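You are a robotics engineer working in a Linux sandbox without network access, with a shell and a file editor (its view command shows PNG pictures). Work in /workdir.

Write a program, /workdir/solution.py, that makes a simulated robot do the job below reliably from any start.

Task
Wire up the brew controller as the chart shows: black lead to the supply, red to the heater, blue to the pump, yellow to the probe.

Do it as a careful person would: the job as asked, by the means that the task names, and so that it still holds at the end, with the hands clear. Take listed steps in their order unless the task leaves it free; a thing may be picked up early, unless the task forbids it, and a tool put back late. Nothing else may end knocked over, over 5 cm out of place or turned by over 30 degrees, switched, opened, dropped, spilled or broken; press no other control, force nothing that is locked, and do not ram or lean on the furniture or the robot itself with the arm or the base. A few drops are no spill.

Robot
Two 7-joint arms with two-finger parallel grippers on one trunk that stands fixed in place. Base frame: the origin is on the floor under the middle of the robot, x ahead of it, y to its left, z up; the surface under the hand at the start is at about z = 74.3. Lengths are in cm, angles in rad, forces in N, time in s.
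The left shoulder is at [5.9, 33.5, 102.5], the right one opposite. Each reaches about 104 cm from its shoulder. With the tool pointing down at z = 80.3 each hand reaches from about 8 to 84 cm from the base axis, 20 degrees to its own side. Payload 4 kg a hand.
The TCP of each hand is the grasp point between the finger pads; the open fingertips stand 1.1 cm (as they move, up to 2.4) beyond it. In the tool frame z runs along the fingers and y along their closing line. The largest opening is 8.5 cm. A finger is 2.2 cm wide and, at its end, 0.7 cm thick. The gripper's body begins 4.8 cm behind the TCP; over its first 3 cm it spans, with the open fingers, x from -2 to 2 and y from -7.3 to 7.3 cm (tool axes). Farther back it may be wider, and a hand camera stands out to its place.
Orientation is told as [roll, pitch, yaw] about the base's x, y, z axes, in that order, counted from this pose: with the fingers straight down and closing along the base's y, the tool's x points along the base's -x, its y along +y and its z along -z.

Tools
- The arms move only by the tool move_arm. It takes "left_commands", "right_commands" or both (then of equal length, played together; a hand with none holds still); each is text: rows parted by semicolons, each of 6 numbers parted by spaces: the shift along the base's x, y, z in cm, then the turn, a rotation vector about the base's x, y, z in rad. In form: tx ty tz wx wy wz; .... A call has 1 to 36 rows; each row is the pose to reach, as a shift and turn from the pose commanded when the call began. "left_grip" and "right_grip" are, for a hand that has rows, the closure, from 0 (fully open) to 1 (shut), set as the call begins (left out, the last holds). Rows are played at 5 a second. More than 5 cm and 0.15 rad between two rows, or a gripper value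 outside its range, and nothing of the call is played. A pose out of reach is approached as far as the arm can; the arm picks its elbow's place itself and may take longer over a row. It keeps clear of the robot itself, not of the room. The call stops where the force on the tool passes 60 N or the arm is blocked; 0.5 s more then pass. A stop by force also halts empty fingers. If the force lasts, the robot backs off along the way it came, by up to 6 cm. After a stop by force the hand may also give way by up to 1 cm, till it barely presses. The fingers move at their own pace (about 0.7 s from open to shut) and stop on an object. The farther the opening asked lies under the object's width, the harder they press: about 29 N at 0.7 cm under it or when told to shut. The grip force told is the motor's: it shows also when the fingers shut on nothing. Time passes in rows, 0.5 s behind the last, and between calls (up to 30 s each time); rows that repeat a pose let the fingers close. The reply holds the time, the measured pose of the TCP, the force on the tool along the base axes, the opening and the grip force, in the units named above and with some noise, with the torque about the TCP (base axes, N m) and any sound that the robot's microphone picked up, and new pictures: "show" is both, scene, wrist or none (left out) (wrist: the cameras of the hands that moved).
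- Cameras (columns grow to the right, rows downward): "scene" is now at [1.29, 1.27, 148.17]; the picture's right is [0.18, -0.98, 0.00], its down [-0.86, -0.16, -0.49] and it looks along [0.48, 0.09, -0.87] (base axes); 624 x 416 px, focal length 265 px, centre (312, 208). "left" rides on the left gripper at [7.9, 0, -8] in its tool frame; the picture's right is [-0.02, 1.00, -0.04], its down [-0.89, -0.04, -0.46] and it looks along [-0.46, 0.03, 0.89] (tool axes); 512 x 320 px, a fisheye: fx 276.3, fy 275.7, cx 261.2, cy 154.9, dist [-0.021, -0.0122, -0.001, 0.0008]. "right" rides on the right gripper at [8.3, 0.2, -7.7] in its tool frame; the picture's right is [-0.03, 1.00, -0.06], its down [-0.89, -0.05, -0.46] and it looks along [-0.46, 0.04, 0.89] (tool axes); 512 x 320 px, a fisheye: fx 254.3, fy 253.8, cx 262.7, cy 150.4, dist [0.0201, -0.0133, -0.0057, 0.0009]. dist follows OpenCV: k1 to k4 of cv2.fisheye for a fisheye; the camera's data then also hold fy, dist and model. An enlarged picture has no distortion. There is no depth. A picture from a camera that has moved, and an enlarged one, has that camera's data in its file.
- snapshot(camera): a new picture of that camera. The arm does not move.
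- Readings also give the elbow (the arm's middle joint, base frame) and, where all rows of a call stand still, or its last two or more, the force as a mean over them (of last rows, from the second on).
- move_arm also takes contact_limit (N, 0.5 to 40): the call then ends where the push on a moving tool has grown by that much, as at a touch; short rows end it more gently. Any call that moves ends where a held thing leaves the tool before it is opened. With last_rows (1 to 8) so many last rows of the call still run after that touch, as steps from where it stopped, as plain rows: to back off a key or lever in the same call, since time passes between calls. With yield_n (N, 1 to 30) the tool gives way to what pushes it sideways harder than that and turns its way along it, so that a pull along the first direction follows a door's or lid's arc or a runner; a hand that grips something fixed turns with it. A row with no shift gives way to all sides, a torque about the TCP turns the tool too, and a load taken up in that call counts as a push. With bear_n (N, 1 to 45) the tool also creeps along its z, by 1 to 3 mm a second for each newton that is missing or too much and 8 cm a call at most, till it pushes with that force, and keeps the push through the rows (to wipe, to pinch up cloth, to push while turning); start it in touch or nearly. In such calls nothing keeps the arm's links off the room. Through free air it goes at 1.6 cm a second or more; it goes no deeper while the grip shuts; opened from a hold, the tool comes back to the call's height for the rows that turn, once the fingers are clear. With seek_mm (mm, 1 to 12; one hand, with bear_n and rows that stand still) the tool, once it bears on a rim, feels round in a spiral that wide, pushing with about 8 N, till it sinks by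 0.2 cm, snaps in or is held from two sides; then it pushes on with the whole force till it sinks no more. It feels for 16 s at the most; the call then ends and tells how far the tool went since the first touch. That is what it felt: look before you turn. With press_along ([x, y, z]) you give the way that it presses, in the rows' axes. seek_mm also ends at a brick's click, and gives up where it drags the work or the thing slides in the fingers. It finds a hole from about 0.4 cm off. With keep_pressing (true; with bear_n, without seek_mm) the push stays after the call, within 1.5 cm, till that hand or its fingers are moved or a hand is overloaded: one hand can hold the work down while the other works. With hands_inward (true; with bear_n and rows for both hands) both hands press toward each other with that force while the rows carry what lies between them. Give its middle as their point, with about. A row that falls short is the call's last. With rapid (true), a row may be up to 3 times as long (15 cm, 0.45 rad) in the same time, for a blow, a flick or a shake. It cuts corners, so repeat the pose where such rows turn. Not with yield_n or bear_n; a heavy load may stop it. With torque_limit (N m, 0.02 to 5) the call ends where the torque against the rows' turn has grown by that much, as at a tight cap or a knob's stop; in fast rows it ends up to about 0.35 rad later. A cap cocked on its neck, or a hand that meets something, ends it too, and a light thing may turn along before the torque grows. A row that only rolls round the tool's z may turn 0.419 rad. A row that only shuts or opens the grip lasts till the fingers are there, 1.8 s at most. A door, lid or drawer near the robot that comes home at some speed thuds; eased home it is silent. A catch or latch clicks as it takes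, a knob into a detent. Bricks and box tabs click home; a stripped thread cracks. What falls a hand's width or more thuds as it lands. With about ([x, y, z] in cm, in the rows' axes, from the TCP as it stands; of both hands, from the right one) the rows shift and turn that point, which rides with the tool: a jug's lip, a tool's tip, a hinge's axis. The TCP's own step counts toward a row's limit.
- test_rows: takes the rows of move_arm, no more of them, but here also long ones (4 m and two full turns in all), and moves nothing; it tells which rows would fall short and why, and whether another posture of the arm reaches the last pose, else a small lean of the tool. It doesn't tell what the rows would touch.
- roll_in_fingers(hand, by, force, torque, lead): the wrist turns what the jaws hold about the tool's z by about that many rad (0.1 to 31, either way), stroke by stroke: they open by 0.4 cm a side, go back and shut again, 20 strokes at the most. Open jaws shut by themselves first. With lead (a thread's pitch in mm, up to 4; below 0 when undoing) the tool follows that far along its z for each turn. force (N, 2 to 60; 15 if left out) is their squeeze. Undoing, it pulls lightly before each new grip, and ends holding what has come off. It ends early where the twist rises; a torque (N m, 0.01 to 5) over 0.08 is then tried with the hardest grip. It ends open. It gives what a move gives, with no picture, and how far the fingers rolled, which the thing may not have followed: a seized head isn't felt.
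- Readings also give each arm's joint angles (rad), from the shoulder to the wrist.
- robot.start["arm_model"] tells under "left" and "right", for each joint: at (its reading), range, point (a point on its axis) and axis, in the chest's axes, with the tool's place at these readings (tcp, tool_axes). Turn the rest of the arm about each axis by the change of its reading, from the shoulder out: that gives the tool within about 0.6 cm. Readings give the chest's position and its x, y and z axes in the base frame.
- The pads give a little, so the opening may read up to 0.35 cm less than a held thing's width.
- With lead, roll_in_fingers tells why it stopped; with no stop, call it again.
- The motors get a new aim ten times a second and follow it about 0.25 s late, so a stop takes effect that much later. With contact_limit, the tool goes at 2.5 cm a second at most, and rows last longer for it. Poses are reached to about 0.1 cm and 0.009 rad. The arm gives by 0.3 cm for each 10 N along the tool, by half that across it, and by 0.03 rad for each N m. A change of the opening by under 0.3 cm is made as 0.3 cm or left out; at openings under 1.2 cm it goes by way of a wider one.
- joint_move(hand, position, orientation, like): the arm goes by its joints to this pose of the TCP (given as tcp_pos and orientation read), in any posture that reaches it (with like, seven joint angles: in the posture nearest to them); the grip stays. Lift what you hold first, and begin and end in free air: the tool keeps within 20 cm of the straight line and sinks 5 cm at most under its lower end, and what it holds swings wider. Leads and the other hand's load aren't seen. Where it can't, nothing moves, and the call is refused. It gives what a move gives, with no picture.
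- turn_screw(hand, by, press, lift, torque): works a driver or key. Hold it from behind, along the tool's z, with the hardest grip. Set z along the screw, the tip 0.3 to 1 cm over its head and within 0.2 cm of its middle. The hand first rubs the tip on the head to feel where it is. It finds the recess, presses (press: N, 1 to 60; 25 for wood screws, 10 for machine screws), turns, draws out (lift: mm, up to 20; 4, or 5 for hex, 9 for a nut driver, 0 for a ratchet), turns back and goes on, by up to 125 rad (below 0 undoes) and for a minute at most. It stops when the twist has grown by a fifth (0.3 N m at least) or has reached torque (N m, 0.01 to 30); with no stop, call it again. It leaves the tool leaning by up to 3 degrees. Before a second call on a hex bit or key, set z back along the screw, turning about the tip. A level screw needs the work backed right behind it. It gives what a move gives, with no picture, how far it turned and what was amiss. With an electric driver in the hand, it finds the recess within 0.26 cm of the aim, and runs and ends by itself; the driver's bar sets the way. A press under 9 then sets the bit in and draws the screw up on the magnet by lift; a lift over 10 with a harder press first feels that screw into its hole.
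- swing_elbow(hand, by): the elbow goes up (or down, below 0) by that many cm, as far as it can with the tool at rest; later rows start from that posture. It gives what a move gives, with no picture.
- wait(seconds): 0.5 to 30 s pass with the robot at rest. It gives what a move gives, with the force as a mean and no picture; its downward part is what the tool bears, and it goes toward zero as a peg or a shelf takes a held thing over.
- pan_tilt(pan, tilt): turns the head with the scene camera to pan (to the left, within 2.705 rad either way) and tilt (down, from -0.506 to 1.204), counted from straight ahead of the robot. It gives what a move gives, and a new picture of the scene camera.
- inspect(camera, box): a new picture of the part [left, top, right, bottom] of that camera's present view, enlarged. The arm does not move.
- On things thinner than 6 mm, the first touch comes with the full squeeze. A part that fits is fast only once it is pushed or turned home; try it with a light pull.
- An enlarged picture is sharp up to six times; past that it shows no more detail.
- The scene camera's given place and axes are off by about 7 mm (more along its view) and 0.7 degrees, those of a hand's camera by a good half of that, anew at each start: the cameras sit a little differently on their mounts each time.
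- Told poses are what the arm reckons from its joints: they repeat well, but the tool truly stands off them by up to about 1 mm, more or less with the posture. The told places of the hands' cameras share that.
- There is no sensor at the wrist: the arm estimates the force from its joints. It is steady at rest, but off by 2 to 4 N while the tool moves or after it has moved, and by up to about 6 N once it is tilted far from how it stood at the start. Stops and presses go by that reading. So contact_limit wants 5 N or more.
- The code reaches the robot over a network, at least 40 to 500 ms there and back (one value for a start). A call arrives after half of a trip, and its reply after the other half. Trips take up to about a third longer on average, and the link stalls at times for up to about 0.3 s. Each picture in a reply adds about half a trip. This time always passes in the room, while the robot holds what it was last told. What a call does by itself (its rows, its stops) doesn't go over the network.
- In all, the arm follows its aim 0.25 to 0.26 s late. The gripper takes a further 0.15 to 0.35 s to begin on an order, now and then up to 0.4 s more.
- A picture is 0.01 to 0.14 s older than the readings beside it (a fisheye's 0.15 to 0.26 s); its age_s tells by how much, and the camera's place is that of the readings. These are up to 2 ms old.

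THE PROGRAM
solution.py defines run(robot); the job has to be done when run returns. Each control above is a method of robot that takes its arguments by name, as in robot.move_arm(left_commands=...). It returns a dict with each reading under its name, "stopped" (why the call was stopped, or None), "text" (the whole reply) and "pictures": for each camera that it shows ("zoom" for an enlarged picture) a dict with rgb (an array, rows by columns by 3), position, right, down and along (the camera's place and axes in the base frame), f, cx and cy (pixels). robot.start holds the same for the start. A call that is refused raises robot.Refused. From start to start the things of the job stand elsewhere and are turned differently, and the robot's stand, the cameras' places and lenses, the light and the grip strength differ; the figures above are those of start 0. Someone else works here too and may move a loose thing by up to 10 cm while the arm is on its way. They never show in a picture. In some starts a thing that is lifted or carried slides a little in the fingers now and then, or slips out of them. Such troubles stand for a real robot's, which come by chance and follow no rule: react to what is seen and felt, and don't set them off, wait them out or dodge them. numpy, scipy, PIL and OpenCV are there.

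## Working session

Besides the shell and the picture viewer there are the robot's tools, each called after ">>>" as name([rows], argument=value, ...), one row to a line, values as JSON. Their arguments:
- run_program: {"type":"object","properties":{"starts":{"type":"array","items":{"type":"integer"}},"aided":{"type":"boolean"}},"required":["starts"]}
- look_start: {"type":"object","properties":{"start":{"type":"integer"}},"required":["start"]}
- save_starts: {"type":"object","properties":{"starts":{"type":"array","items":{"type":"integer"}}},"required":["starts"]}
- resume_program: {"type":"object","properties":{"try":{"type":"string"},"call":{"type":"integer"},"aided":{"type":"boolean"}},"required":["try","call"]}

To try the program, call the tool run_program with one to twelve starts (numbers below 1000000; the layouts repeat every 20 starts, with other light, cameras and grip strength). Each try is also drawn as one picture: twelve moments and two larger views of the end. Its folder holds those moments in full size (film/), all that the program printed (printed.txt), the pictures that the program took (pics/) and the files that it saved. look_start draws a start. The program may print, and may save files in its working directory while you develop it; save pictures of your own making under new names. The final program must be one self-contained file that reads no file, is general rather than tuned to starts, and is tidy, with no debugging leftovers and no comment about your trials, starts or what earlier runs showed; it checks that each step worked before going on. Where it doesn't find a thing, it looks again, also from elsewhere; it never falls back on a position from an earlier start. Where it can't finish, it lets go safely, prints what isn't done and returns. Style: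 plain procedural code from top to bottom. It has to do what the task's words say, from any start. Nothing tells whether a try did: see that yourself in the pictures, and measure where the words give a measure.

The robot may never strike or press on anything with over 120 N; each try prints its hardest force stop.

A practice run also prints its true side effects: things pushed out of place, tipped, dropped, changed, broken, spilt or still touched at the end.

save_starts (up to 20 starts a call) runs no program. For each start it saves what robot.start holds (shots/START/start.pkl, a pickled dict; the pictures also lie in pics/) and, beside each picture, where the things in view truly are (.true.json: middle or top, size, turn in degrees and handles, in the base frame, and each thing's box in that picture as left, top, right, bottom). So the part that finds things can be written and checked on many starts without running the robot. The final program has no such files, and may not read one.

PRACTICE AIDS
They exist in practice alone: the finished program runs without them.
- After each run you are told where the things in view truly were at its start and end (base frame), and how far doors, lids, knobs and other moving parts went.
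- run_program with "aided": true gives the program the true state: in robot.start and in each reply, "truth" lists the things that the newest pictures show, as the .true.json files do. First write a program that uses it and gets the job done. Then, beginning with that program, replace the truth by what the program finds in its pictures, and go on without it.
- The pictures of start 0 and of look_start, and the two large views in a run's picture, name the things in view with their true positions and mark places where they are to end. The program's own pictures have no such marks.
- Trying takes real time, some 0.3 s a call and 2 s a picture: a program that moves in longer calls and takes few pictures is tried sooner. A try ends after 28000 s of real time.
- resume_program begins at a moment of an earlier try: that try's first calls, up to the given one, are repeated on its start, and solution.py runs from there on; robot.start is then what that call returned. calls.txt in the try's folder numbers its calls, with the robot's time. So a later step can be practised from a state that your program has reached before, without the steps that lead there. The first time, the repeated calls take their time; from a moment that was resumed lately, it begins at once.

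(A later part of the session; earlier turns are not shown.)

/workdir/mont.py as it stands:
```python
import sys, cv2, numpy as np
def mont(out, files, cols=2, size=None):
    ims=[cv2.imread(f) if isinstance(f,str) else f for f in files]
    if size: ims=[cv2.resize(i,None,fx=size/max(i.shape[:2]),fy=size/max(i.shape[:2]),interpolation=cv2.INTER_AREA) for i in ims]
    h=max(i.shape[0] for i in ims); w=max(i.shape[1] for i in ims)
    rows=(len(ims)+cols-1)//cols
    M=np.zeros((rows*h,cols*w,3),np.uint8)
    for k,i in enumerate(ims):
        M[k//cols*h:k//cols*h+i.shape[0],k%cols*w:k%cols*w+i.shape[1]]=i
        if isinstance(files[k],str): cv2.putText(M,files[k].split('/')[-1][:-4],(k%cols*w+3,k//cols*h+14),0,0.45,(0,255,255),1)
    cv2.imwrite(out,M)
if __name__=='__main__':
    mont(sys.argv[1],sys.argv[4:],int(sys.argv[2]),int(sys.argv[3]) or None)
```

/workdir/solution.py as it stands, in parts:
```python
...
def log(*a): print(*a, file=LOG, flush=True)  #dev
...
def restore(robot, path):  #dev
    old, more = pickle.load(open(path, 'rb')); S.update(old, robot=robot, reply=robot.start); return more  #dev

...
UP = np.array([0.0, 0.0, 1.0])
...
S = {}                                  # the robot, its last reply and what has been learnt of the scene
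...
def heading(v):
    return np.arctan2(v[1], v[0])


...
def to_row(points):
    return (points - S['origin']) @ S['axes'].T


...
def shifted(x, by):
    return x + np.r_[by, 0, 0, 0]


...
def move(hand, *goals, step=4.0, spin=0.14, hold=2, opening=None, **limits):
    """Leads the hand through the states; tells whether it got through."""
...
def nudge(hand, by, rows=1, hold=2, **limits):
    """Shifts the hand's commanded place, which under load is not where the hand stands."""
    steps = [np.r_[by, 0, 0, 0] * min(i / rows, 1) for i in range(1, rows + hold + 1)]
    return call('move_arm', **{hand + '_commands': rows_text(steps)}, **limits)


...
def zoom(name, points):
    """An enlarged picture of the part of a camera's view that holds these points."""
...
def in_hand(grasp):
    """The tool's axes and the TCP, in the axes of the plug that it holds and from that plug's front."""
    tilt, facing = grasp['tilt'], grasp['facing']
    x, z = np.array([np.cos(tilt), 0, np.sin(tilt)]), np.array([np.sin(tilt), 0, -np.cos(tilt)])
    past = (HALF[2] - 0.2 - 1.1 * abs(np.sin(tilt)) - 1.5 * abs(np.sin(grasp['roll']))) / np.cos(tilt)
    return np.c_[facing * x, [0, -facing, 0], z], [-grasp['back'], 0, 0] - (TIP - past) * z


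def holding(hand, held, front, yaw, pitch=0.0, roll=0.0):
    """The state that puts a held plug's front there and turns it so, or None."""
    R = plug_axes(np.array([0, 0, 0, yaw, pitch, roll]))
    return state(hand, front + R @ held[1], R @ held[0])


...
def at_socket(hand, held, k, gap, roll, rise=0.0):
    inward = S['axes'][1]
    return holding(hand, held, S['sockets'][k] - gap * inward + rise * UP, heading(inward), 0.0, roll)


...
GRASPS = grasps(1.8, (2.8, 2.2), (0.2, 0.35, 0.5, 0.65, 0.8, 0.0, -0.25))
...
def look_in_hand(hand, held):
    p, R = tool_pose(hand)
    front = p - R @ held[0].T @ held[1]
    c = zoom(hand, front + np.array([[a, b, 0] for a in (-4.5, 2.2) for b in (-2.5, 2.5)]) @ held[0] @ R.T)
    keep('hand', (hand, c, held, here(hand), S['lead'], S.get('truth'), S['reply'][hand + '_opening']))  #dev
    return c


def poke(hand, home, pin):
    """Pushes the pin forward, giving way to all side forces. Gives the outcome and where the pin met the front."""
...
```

```bash
cd /workdir && cat > dev/x5.py <<'E'

def run(robot):
    restore(robot,'/workdir/runs/022_start10/mark_66.pkl'); S['kept']=[]
    hand='right'; held=in_hand(GRASPS[0]); k=0; right,inward,_=S['axes']; pin=0.95
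    move(hand,at_socket(hand,held,k,7,0,8)); look_in_hand(hand,held)
    move(hand, at_socket(hand, held, k, 3.2, 0, 3.5), at_socket(hand, held, k, 2.6, 0), step=1.5)
    for dp,dy in ((0,0),(-0.05,0),(0.05,0),(-0.025,0.05),(-0.025,-0.05),(-0.1,0)):
        home=holding(hand,held,S['sockets'][k],heading(inward)+dy,dp,0)
        x=shifted(home,0.05*UP+0.04*right-(pin+0.6)*inward); move(hand,x,step=0.7,hold=1); move(hand,x,step=0.7,hold=1)
        log('P',dp,dy); o,_=poke(hand,home,pin)
        zoom('left',S['sockets'][k]+np.array([[0,b,c] for b in (-7,1) for c in (-2.5,2.5)])@S['axes'])
        log('P',[(to_row(np.array(t['centre'])),t['yaw'],t['tilt']) for t in S['truth'] if t['name']=='black plug'])
        if o=='home': nudge(hand,-2.6*inward,rows=10)
E
cat $(cat dev/LIB) dev/x5.py > solution.py; python3 -m py_compile solution.py
```

```text
(no output)
```

>>> resume_program(try="runs/022_start10", call=85, aided=true)

```text
start 10: the program ran to its end; ended at 374 s after 87 calls; force stops 0; side effects: wl black b is still touched; picture: runs/023_start10/film.png
truly, at the start (base frame, cm): black lead middle [64.3, -33.9, 73.4]; black plug middle [52.3, -25.7, 73.8], turned -116.0 degrees; black plug middle [51.1, -39.8, 73.8], turned -86.0 degrees; red lead middle [47.3, 39.3, 73.4]; red plug middle [59.4, 42.5, 73.8], turned -82.0 degrees; red plug middle [60.6, 40.7, 73.8], turned -82.0 degrees; blue lead middle [48.5, 30.3, 73.4]; blue plug middle [37.8, 21.7, 73.8], turned -42.0 degrees; blue plug middle [44.8, 17.5, 73.8], turned -19.0 degrees; yellow lead middle [58.5, -47.8, 73.4]; yellow plug middle [69.2, -41.1, 73.8], turned -79.0 degrees; yellow plug middle [72.4, -45.4, 73.8], turned -68.0 degrees
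truly, at the end (base frame, cm): black lead middle [41.9, 8.7, 76.1]; black plug middle [53.4, 0.1, 77.8], turned 95.0 degrees; black plug middle [48.4, 18.5, 77.7], turned 98.0 degrees; red lead middle [47.3, 39.3, 73.4]; red plug middle [59.4, 42.5, 73.8], turned -82.0 degrees; red plug middle [60.6, 40.7, 73.8], turned -82.0 degrees; blue lead middle [48.5, 30.3, 73.4]; blue plug middle [37.8, 21.7, 73.8], turned -42.0 degrees; blue plug middle [44.8, 17.5, 73.8], turned -19.0 degrees; yellow lead middle [58.5, -47.8, 73.4]; yellow plug middle [69.2, -41.1, 73.8], turned -79.0 degrees; yellow plug middle [72.4, -45.4, 73.8], turned -68.0 degrees; wiring chart middle [83.8, 1.6, 98.2], turned -82.0 degrees
```

```bash
cd /workdir; r=$(ls -d runs/* | tail -1); grep -E '^P|poke' $r/log.txt | cut -c1-260; python3 mont.py view/m.png 4 400 $(ls $r/pics/*zoom*.png | tail -7)
```

```text
P 0 0
   poke [0.03 0.01] home 0.95/3(-1,-1) 0.85/5(1,0) 0.77/9(2,1) 0.68/12(1,2) 0.62/15(2,1) 0.52/19(3,2) 0.51/20(2,1) 0.49/23(2,2) 0.13/22(-0,0) end [ 0.03 -0.12  0.03] [-0.01  0.03  0.01]
P [(array([-2.58, -1.58,  4.87]), 95.0, 89), (array([-21.43,  -1.37,   4.87]), 98.0, 88)]
P -0.05 0
   poke [0.02 0.03] home 0.96/3(1,0) 0.85/6(2,1) 0.76/8(2,0) 0.68/10(1,1) 0.63/14(2,2) 0.55/17(3,2) 0.46/20(2,3) 0.10/18(-1,0) end [ 0.04 -0.09  0.08] [-0.    0.03  0.01]
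P [(array([-2.58, -1.58,  4.87]), 95.0, 90), (array([-21.43,  -1.37,   4.87]), 98.0, 89)]
P 0.05 0
   poke [0.03 0.08] stuck 0.88/3(1,0) 0.81/5(1,0) 0.74/8(1,1) 0.67/12(3,2) 0.64/15(3,2) 0.63/18(2,1) 0.59/23(3,2) 0.54/26(2,2) 0.50/27(1,1) end [ 0.06 -0.5   0.18] [-0.01  0.04  0.02]
P [(array([-2.58, -1.58,  4.77]), 95.0, 90), (array([-21.4 ,  -1.88,   4.97]), 98.0, 85)]
P -0.025 0.05
   poke [0.05 0.07] stuck 0.93/3(2,2) 0.83/5(1,2) 0.74/8(1,2) 0.68/11(2,2) 0.56/13(3,3) 0.53/15(2,2) 0.52/19(3,1) 0.49/23(3,2) 0.43/25(2,1) 0.38/29(3,2) end [ 0.09 -0.38  0.15] [-0.01  0.04  0.02]
P [(array([-2.58, -1.58,  4.77]), 95.0, 90), (array([-21.44,  -2.89,   4.87]), 101.0, 88)]
P -0.025 -0.05
   poke [ 0.02 -0.05] home 0.97/1(-1,-0) 0.88/4(-1,0) 0.75/7(1,2) 0.63/10(2,2) 0.59/13(1,1) 0.55/15(1,1) 0.42/19(2,2) 0.03/17(2,-1) end [ 0.04 -0.03 -0.01] [-0.01  0.02  0.02]
P [(array([-2.58, -1.58,  4.77]), 95.0, 90), (array([-21.53,  -1.36,   4.77]), 95.0, 90)]
P -0.1 0
   poke [ 0.05 -0.05] home 0.92/3(-0,-2) 0.80/6(1,0) 0.72/9(1,1) 0.62/12(1,1) 0.56/15(2,2) 0.49/19(3,2) 0.06/16(0,0) end [ 0.05 -0.05  0.01] [-0.    0.02  0.01]
P [(array([-2.58, -1.58,  4.77]), 95.0, 90), (array([-21.43,  -1.37,   4.67]), 98.0, 92)]
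```

View /workdir/view/m.png

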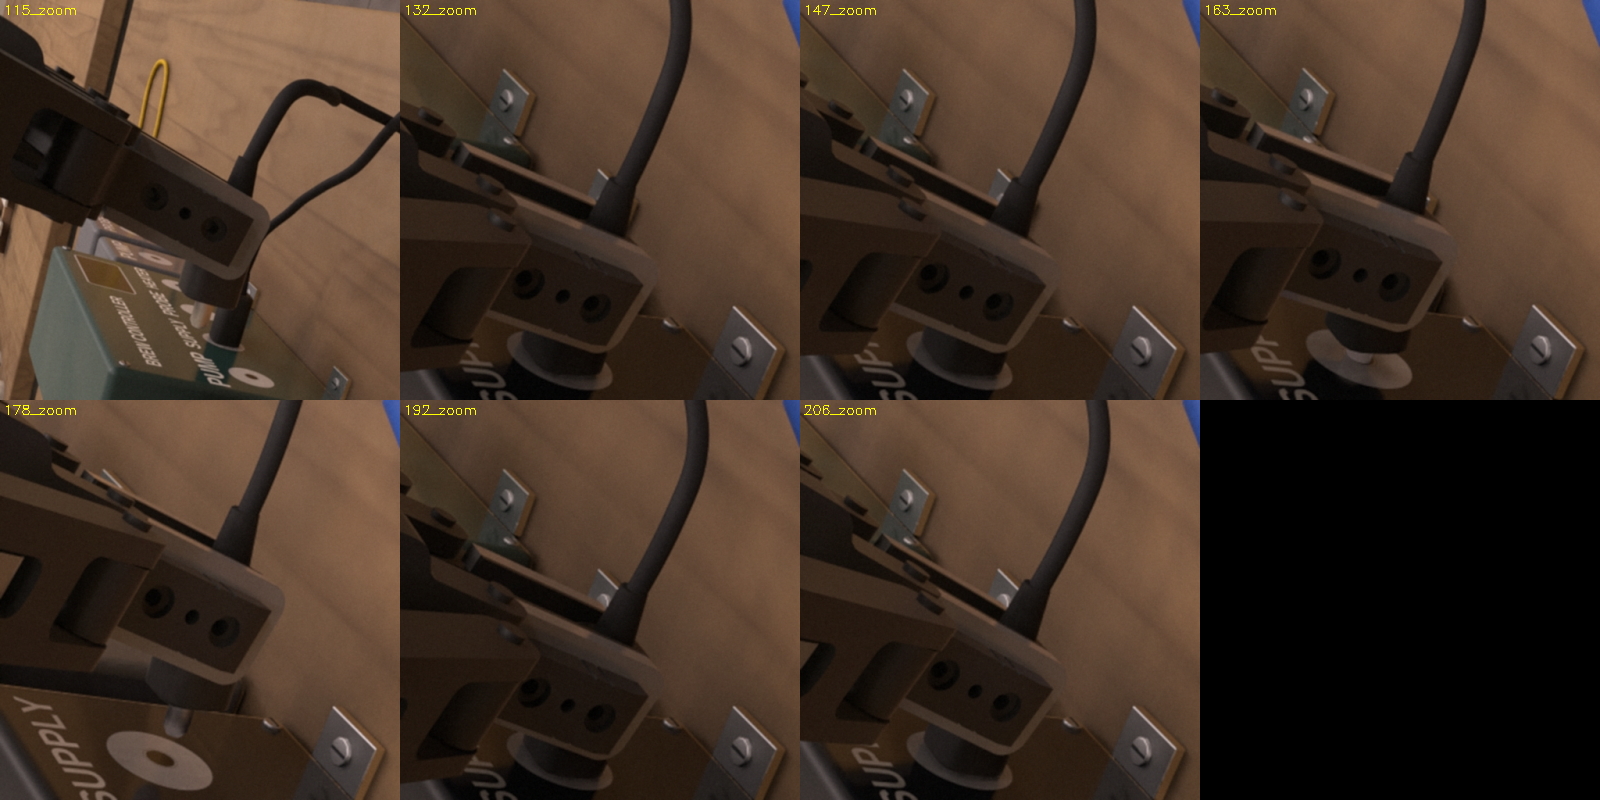

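```bash
cd /workdir && wc -l dev/*.py && cat dev/a_base.py
```

```text
   372 dev/a_base.py
   157 dev/b_survey.py
    47 dev/base.py
   161 dev/c_plugs.py
   531 dev/d_act.py
    16 dev/draw.py
    22 dev/e1.py
     8 dev/e2.py
    27 dev/e3.py
    39 dev/e4.py
    29 dev/e5.py
    28 dev/kin.py
    10 dev/mkcal.py
    85 dev/motion.py
   352 dev/old_d_act.py
    68 dev/plugs.py
    52 dev/rings.py
    25 dev/rounds.py
     5 dev/t1.py
    33 dev/t10.py
    14 dev/t11.py
    15 dev/t12.py
    27 dev/t13.py
     9 dev/t14.py
    15 dev/t15.py
    33 dev/t16.py
    15 dev/t17.py
    21 dev/t2.py
    17 dev/t3.py
    11 dev/t4.py
    15 dev/t5.py
    11 dev/t6.py
     9 dev/t7.py
    25 dev/t8.py
    22 dev/t9.py
    28 dev/x1.py
    23 dev/x2.py
    18 dev/x3.py
    26 dev/x4.py
    13 dev/x5.py
  2434 total
"""Wires the brew controller: finds the sockets and leads, then plugs in both ends of each lead.

Lengths are in cm. A hand's state is (x, y, z, lean about x, lean about y, yaw), with the yaw counted
through, so that a straight line between two states also says which way the wrist turns.
A plug's pose is (x, y, z of its body's middle, yaw, pitch, roll), its own x along the pin.
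"""
import cv2
import numpy as np
from scipy import ndimage as ndi
from scipy.optimize import least_squares
from scipy.spatial.transform import Rotation
import pickle  #dev
np.set_printoptions(suppress=True, linewidth=220, precision=2)  #dev
LOG = open('log.txt', 'w')  #dev
def log(*a): print(*a, file=LOG, flush=True)  #dev
def keep(name, thing): pickle.dump(thing, open(f"{len(S.setdefault('kept', [])):03d}_{name}.pkl", 'wb')); S['kept'].append(name)  #dev
def mark(name, *more):  #dev
    log('  MARK', name, S.get('calls')); pickle.dump(({k: v for k, v in S.items() if k not in ('robot', 'overview')}, more), open(f"mark_{S.get('calls')}.pkl", 'wb'))  #dev
def restore(robot, path):  #dev
    old, more = pickle.load(open(path, 'rb')); S.update(old, robot=robot, reply=robot.start); return more  #dev

LEADS = {'black': 'SUPPLY', 'red': 'HEATER', 'blue': 'PUMP', 'yellow': 'PROBE'}
SIDE = {'left': 1, 'right': -1}
UP = np.array([0.0, 0.0, 1.0])
DOWN = np.diag([-1.0, 1.0, -1.0])      # the tool's axes at roll = pitch = yaw = 0
HALF = np.array([1.425, 0.775, 0.775])  # half the size of a plug's body
ROUND = 0.3                             # radius of its edges
RING = 1.23                             # radius of the pale disc round a socket
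SOCKET_HEIGHT = 4.85                    # of the sockets over the table, until that has been touched
TIP = 2.35                              # of the nearly shut fingertips beyond the TCP
HANG = 51.0                             # height of the TCP over the table at which a lead hangs free
PUSH = 27.0                             # the hardest push on a plug, in N
PINS = {'black': (0.95, 0.25), 'red': (0.95, 0.25), 'blue': (0.95, 0.25), 'yellow': (1.4, 0.13)}
                                        # each lead's pin: its length, and from how far off it finds its hole

RNG = np.random.default_rng(0)
S = {}                                  # the robot, its last reply and what has been learnt of the scene


# ---------------------------------------------------------------- geometry

def unit(v):
    return np.asarray(v, float) / np.linalg.norm(v)


def wrap(angle):
    return (angle + np.pi) % (2 * np.pi) - np.pi


def ramp(x, low, high):
    return np.clip((x - low) / (high - low), 0, 1)


def cross(a, b):
    return np.array([a[1] * b[2] - a[2] * b[1], a[2] * b[0] - a[0] * b[2], a[0] * b[1] - a[1] * b[0]])


def rotation(vector):
    return cv2.Rodrigues(np.asarray(vector, float))[0]


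def heading(v):
    return np.arctan2(v[1], v[0])


def grid(origin, a, b, span_a, span_b, step):
    """Points on a plane, laid out as a picture: columns along a, rows along b."""
    u = np.arange(span_a[0], span_a[1] + step / 2, step)
    v = np.arange(span_b[0], span_b[1] + step / 2, step)
    return np.asarray(origin, float) + u[None, :, None] * np.asarray(a) + v[:, None, None] * np.asarray(b)


def climb(score, x, spread, rounds=7, count=160):
    """The vector near x with the best score, by sampling ever more closely round the best."""
    spread = np.array(spread, float)
    for _ in range(rounds):
        tries = x + RNG.normal(size=(count, len(x))) * spread
        tries[0] = x
        best = tries[np.argsort(-score(tries))[:count // 8]]
        x, spread = best.mean(0), 0.35 * spread + 0.75 * best.std(0)
    return x


def set_row(sockets):
    """Row coordinates: along the sockets to the right, into the boxes, and up from the table."""
    right = np.linalg.svd((sockets - sockets.mean(0)) * [1, 1, 0])[2][0]
    right = right * np.sign(right @ (sockets[-1] - sockets[0]))
    S['sockets'], S['axes'] = sockets, np.array([right, cross(UP, right), UP])
    S['origin'] = sockets.mean(0) - SOCKET_HEIGHT * UP
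    at = to_row(sockets)[:, 0]
    S['blocks'] = np.array([                      # left, right, front, back, top
        [at[0] - 3.0, at[0] + 3.0, -0.1, 14.5, 8.6],
        [at[0], at[7] + 3.0, -0.1, 12.0, 8.6],
        [at[2] - 3.2, at[5] + 3.2, -0.1, 11.0, 12.4],
        [at[7] - 1.0, at[7] + 4.0, 7.0, 12.5, 14.0],
        [-23.5, 23.5, 17.0, 45.0, 42.0]])


def to_row(points):
    return (points - S['origin']) @ S['axes'].T


def from_row(points):
    return S['origin'] + np.asarray(points, float) @ S['axes']


# ---------------------------------------------------------------- arms

def call(name, **arguments):
    reply = getattr(S['robot'], name)(**arguments)
    S['calls'] = S.get('calls', 0) + 1  #dev
    if 'left_tcp_pos' in reply:
        S['reply'] = reply
    if reply.get('truth'): S['truth'] = reply['truth']  #dev
    if reply.get('stopped') or reply.get('heard'): log('   !!', name, reply.get('stopped'), reply.get('heard'))  #dev
    return reply


def reading(hand, name):
    return np.array(S['reply'][f'{hand}_{name}'])


def tool_pose(hand, reply=None):
    reply = reply or S['reply']
    turn = Rotation.from_euler('xyz', reply[hand + '_orientation']).as_matrix()
    return np.array(reply[hand + '_tcp_pos']), turn @ DOWN


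def to_wrist(hand, p, R):
    return p - 30.95 * R[:, 2] - np.array([6.0, 33.0 * SIDE[hand], 102.5])


def joints(hand, p, R):
    """Joint angles for a tool pose with the elbow up, or None where it is out of reach."""
    upper, fore, s = 42.08, 31.44, SIDE[hand]
    d = to_wrist(hand, p, R)
    far = np.linalg.norm(d)
    if not 28 < far < 73.0:
        return None
    out = unit(d * [1, 1, 0])
    elbow = np.arccos((far ** 2 - upper ** 2 - fore ** 2) / (2 * upper * fore))
    lift = np.arccos(d[2] / far) - np.arctan2(fore * np.sin(elbow), upper + fore * np.cos(elbow))
    forearm = out * np.sin(lift + elbow) + UP * np.cos(lift + elbow)
    hinge, level = unit(cross(forearm, R[:, 2])), cross(UP, out)
    twist = np.arctan2(cross(level, hinge) @ forearm, level @ hinge)
    spin = np.arctan2(cross(hinge, -R[:, 1]) @ R[:, 2], hinge @ -R[:, 1])
    return np.array([-s * heading(d), lift, 0, elbow, s * twist, np.arccos(forearm @ R[:, 2]), s * spin])


def as_state(hand, p, R, q):
    axis = cross(-UP, R[:, 2])
    size = np.linalg.norm(axis)
    lean = axis / (size + 1e-12) * np.arctan2(size, -R[2, 2])
    yaw = heading((rotation(-lean) @ R @ DOWN)[:, 0])
    near = heading(to_wrist(hand, p, R)) + np.pi - SIDE[hand] * (q[6] + q[4] * np.cos(q[5]))
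    return np.r_[p, lean[:2], near + wrap(yaw - near)]


def state(hand, p, R):
    """The state for a tool pose, or None where the arm's joints do not allow it."""
    q = joints(hand, p, R)
    if q is None or abs(q[6]) > 2.9 or not 0.3 < q[5] < 1.95 or abs(q[4]) > 1.35 or q[3] > 2.4:
        return None
    return as_state(hand, p, R, q)


def tool_axes(x):
    return rotation([x[3], x[4], 0]) @ rotation([0, 0, x[5]]) @ DOWN


def here(hand):
    return as_state(hand, *tool_pose(hand), reading(hand, 'joint angles'))


def shifted(x, by):
    return x + np.r_[by, 0, 0, 0]


def hull(opening):
    """Points on the outside of the gripper, its camera and the wrist, in the tool's axes."""
    w = opening / 2
    rings = [(0, 1.1, w + 0.75, TIP), (0, 1.1, w + 1.3, -1.2), (0, 1.3, w + 3.1, -2.8),
             (0, 1.4, w / 2 + 5.0, -4.7), (0, 1.4, 6.8, -6.4), (0, 1.9, 3.5, -4.8), (0, 3.8, 3.8, -10),
             (8, 2.3, 2.3, -7.3), (8, 2.3, 2.3, -12), (-4.5, 1.2, 2, -8.4), (2, 6.2, 4.6, -14),
             (2, 6.2, 4.6, -18), (0, 4.8, 4.8, -24), (0, 5.5, 5.5, -31)]
    return np.array([[x + a * dx, b * dy, z] for x, dx, dy, z in rings for a in (-1, 0, 1) for b in (-1, 0, 1)])


def room(points):
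    """How far the nearest of these points stays from the boxes and the chart."""
    q, b = to_row(points)[:, None], S['blocks']
    return np.max([b[:, 0] - q[..., 0], q[..., 0] - b[:, 1], b[:, 2] - q[..., 1], q[..., 1] - b[:, 3],
                   q[..., 2] - b[:, 4]], axis=0).min()


def line(a, b, step, spin):
    d = b - a
    count = int(np.ceil(max(np.linalg.norm(d[:3]) / step, (np.linalg.norm(d[3:5]) + abs(d[5])) / spin, 1)))
    return [a + d * i / count for i in range(1, count + 1)]


def passable(hand, way, body, margin=0.3):
    """Whether the arm can follow the states of a way while the body's points keep off the boxes."""
    if any(x is None for x in way):
        return False
    for a, b in zip(way, way[1:]):
        for x in line(a, b, 2.5, 0.2):
            R = tool_axes(x)
            y = state(hand, x[:3], R)
            if y is None or abs(y[5] - x[5]) > 1 or room(x[:3] + body @ R.T) < margin:
                return False
    return True


def rows_text(rows):
    return '; '.join(' '.join(f'{value:.4f}' for value in row) for row in rows)


def move(hand, *goals, step=4.0, spin=0.14, hold=2, opening=None, **limits):
    """Leads the hand through the states; tells whether it got through."""
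    path, x = [], here(hand)
    for goal in goals:
        path += line(x, goal, step, spin)
        x = goal
    path += [x] * hold
    if opening is not None:
        limits[hand + '_grip'] = 1 - opening / 8.5
    p, R = tool_pose(hand)
    stopped = False
    while path and not stopped:
        rows = []
        while path and len(rows) < 36 and (not rows or np.linalg.norm(rows[-1][3:]) < 2.8):
            x = path.pop(0)
            rows.append(np.r_[x[:3] - p, Rotation.from_matrix(tool_axes(x) @ R.T).as_rotvec()])
        stopped = call('move_arm', **{hand + '_commands': rows_text(rows)}, **limits)['stopped']
        p, R = x[:3], tool_axes(x)
    log('    ', hand, 'to', to_row(x[:3]), x[3:], 'err', here(hand) - x, 'F', reading(hand, 'wrist_force'), 'open', reading(hand, 'opening'), 't', S['reply']['time_s'])  #dev
    return not stopped


def nudge(hand, by, rows=1, hold=2, **limits):
    """Shifts the hand's commanded place, which under load is not where the hand stands."""
    steps = [np.r_[by, 0, 0, 0] * min(i / rows, 1) for i in range(1, rows + hold + 1)]
    return call('move_arm', **{hand + '_commands': rows_text(steps)}, **limits)


def grip(hand, opening):
    call('move_arm', **{hand + '_commands': '0 0 0 0 0 0', hand + '_grip': 1 - opening / 8.5})
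    return float(reading(hand, 'opening'))


def parked(hand):
    return np.array([32, 66 * SIDE[hand], 106, 0, 0, np.pi + 0.9 * SIDE[hand]])


def set_posture(hand):
    """Brings the arm by its joints to its resting place, elbow up and wrist in the middle of its range."""
    x = parked(hand)
    R = tool_axes(x)
    call('joint_move', hand=hand, position=x[:3].tolist(), like=joints(hand, x[:3], R).tolist(),
         orientation=Rotation.from_matrix(R @ DOWN).as_euler('xyz').tolist())


def clear_view():
    """Swings both arms out to the sides, from wherever they start."""
    shifts = {hand: np.r_[parked(hand)[:3] - tool_pose(hand)[0], 0, 0, 0] for hand in SIDE}
    count = int(max(np.linalg.norm(shift) for shift in shifts.values()) / 4.5) + 1
    call('move_arm', **{hand + '_commands': rows_text([shift * i / count for i in range(1, count + 1)])
                        for hand, shift in shifts.items()})
    for hand in SIDE:
        set_posture(hand)


def free_way(hand, start, goal):
    """States that lead the empty hand from start to goal over the boxes, or None."""
    body = hull(3.0)
    for height in (14, 20, 27):
        a, b = (shifted(x, UP * max(0, S['origin'][2] + height - x[2])) for x in (start, goal))
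        middle = (a + b) / 2
        nearer = shifted(middle, S['axes'][1] * min(0, -14 - to_row(middle[:3])[1]))
        for way in ([a, b], [a, nearer, b], [a, np.r_[nearer[:5], a[5]], np.r_[nearer[:5], b[5]], b]):
            if passable(hand, way, body, 2.0):
                return way + [goal]
    return None


def travel(hand, goal, opening=None):
    way = free_way(hand, here(hand), goal)
    if way is None:
        park(hand)
        way = free_way(hand, here(hand), goal)
    return way is not None and move(hand, *way, opening=opening)


def park(hand):
    x, goal = here(hand), parked(hand)
    if np.abs(x - goal).max() < 0.3:
        return
    way = free_way(hand, x, goal)
    if way is None:
        over = shifted(x, UP * max(0, S['origin'][2] + 20 - x[2]))
        way = [over, shifted(over, S['axes'][1] * min(0, -14 - to_row(x[:3])[1])), goal]
    move(hand, *way, hold=0)
    if np.abs(here(hand) - goal).max() > 0.5 or abs(reading(hand, 'joint angles')[2]) > 0.5:
        set_posture(hand)


# ---------------------------------------------------------------- cameras

def camera_axes(c):
    return np.array([c['right'], c['down'], c['along']])


def project(c, points):
    X = (np.atleast_2d(points) - c['position']) @ camera_axes(c).T
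    if c.get('model') == 'fisheye':
        r = np.hypot(X[:, 0], X[:, 1]) + 1e-9
        t, k = np.arctan2(r, X[:, 2]), c['dist']
        scale = t * (1 + k[0] * t ** 2 + k[1] * t ** 4 + k[2] * t ** 6 + k[3] * t ** 8) / r
    else:
        scale = 1 / np.maximum(X[:, 2], 1e-3)
    return np.c_[c['cx'] + c['f'] * X[:, 0] * scale, c['cy'] + c.get('fy', c['f']) * X[:, 1] * scale]


def lookup(c, image, points):
    """What an image taken by camera c holds at a table of points; 0 outside it."""
    uv = (project(c, points.reshape(-1, 3)) - 0.5).astype(np.float32).reshape(len(points), -1, 2)
    values = cv2.remap(np.asarray(image, np.float32), uv[..., 0], uv[..., 1], cv2.INTER_LINEAR)
    return values.reshape(points.shape[:-1] + image.shape[2:])


def in_view(c, points):
    return lookup(c, np.ones(c['rgb'].shape[:2]), points) > 0.99


def corrected(c, error):
    """The camera's data with the shift and turn of its mount, given in its own axes, put right."""
    axes = camera_axes(c)
    right, down, along = rotation(error[3:]) @ axes
    return dict(c, position=c['position'] + error[:3] @ axes, right=right, down=down, along=along)


def snapshot(name):
    return corrected(call('snapshot', camera=name)['pictures'][name], S['errors'][name])


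def present(hand):
    """The hand camera's data where the hand now stands, without taking a picture."""
    c = S['start']['pictures'][hand]
    (p0, R0), (p, R) = tool_pose(hand, S['start']), tool_pose(hand)
    right, down, along = camera_axes(c) @ R0 @ R.T
    return dict(c, position=p + (c['position'] - p0) @ R0 @ R.T, right=right, down=down, along=along)


def zoom(name, points):
    """An enlarged picture of the part of a camera's view that holds these points."""
    c = S['head'] if name == 'scene' else present(name)
    size = np.array(c['rgb'].shape[1::-1])
    uv = project(corrected(c, S['errors'][name]), points.reshape(-1, 3))
    low = np.clip(uv.min(0), 0, size - 40)
    high = np.clip(uv.max(0), low + 40, size)
    picture = call('inspect', camera=name, box=[int(v) for v in (*low, *high)])['pictures']['zoom']
    return corrected(picture, S['errors'][name])


def aimed(hand, target, R, distance):
    """The state with tool axes R in which the hand's camera has the target just over its picture's middle."""
    c = S['start']['pictures'][hand]
    p0, R0 = tool_pose(hand, S['start'])
    look = unit(c['along'] - 0.15 * np.array(c['down']))
    return state(hand, target - R @ R0.T @ (distance * look + c['position'] - p0), R)
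```

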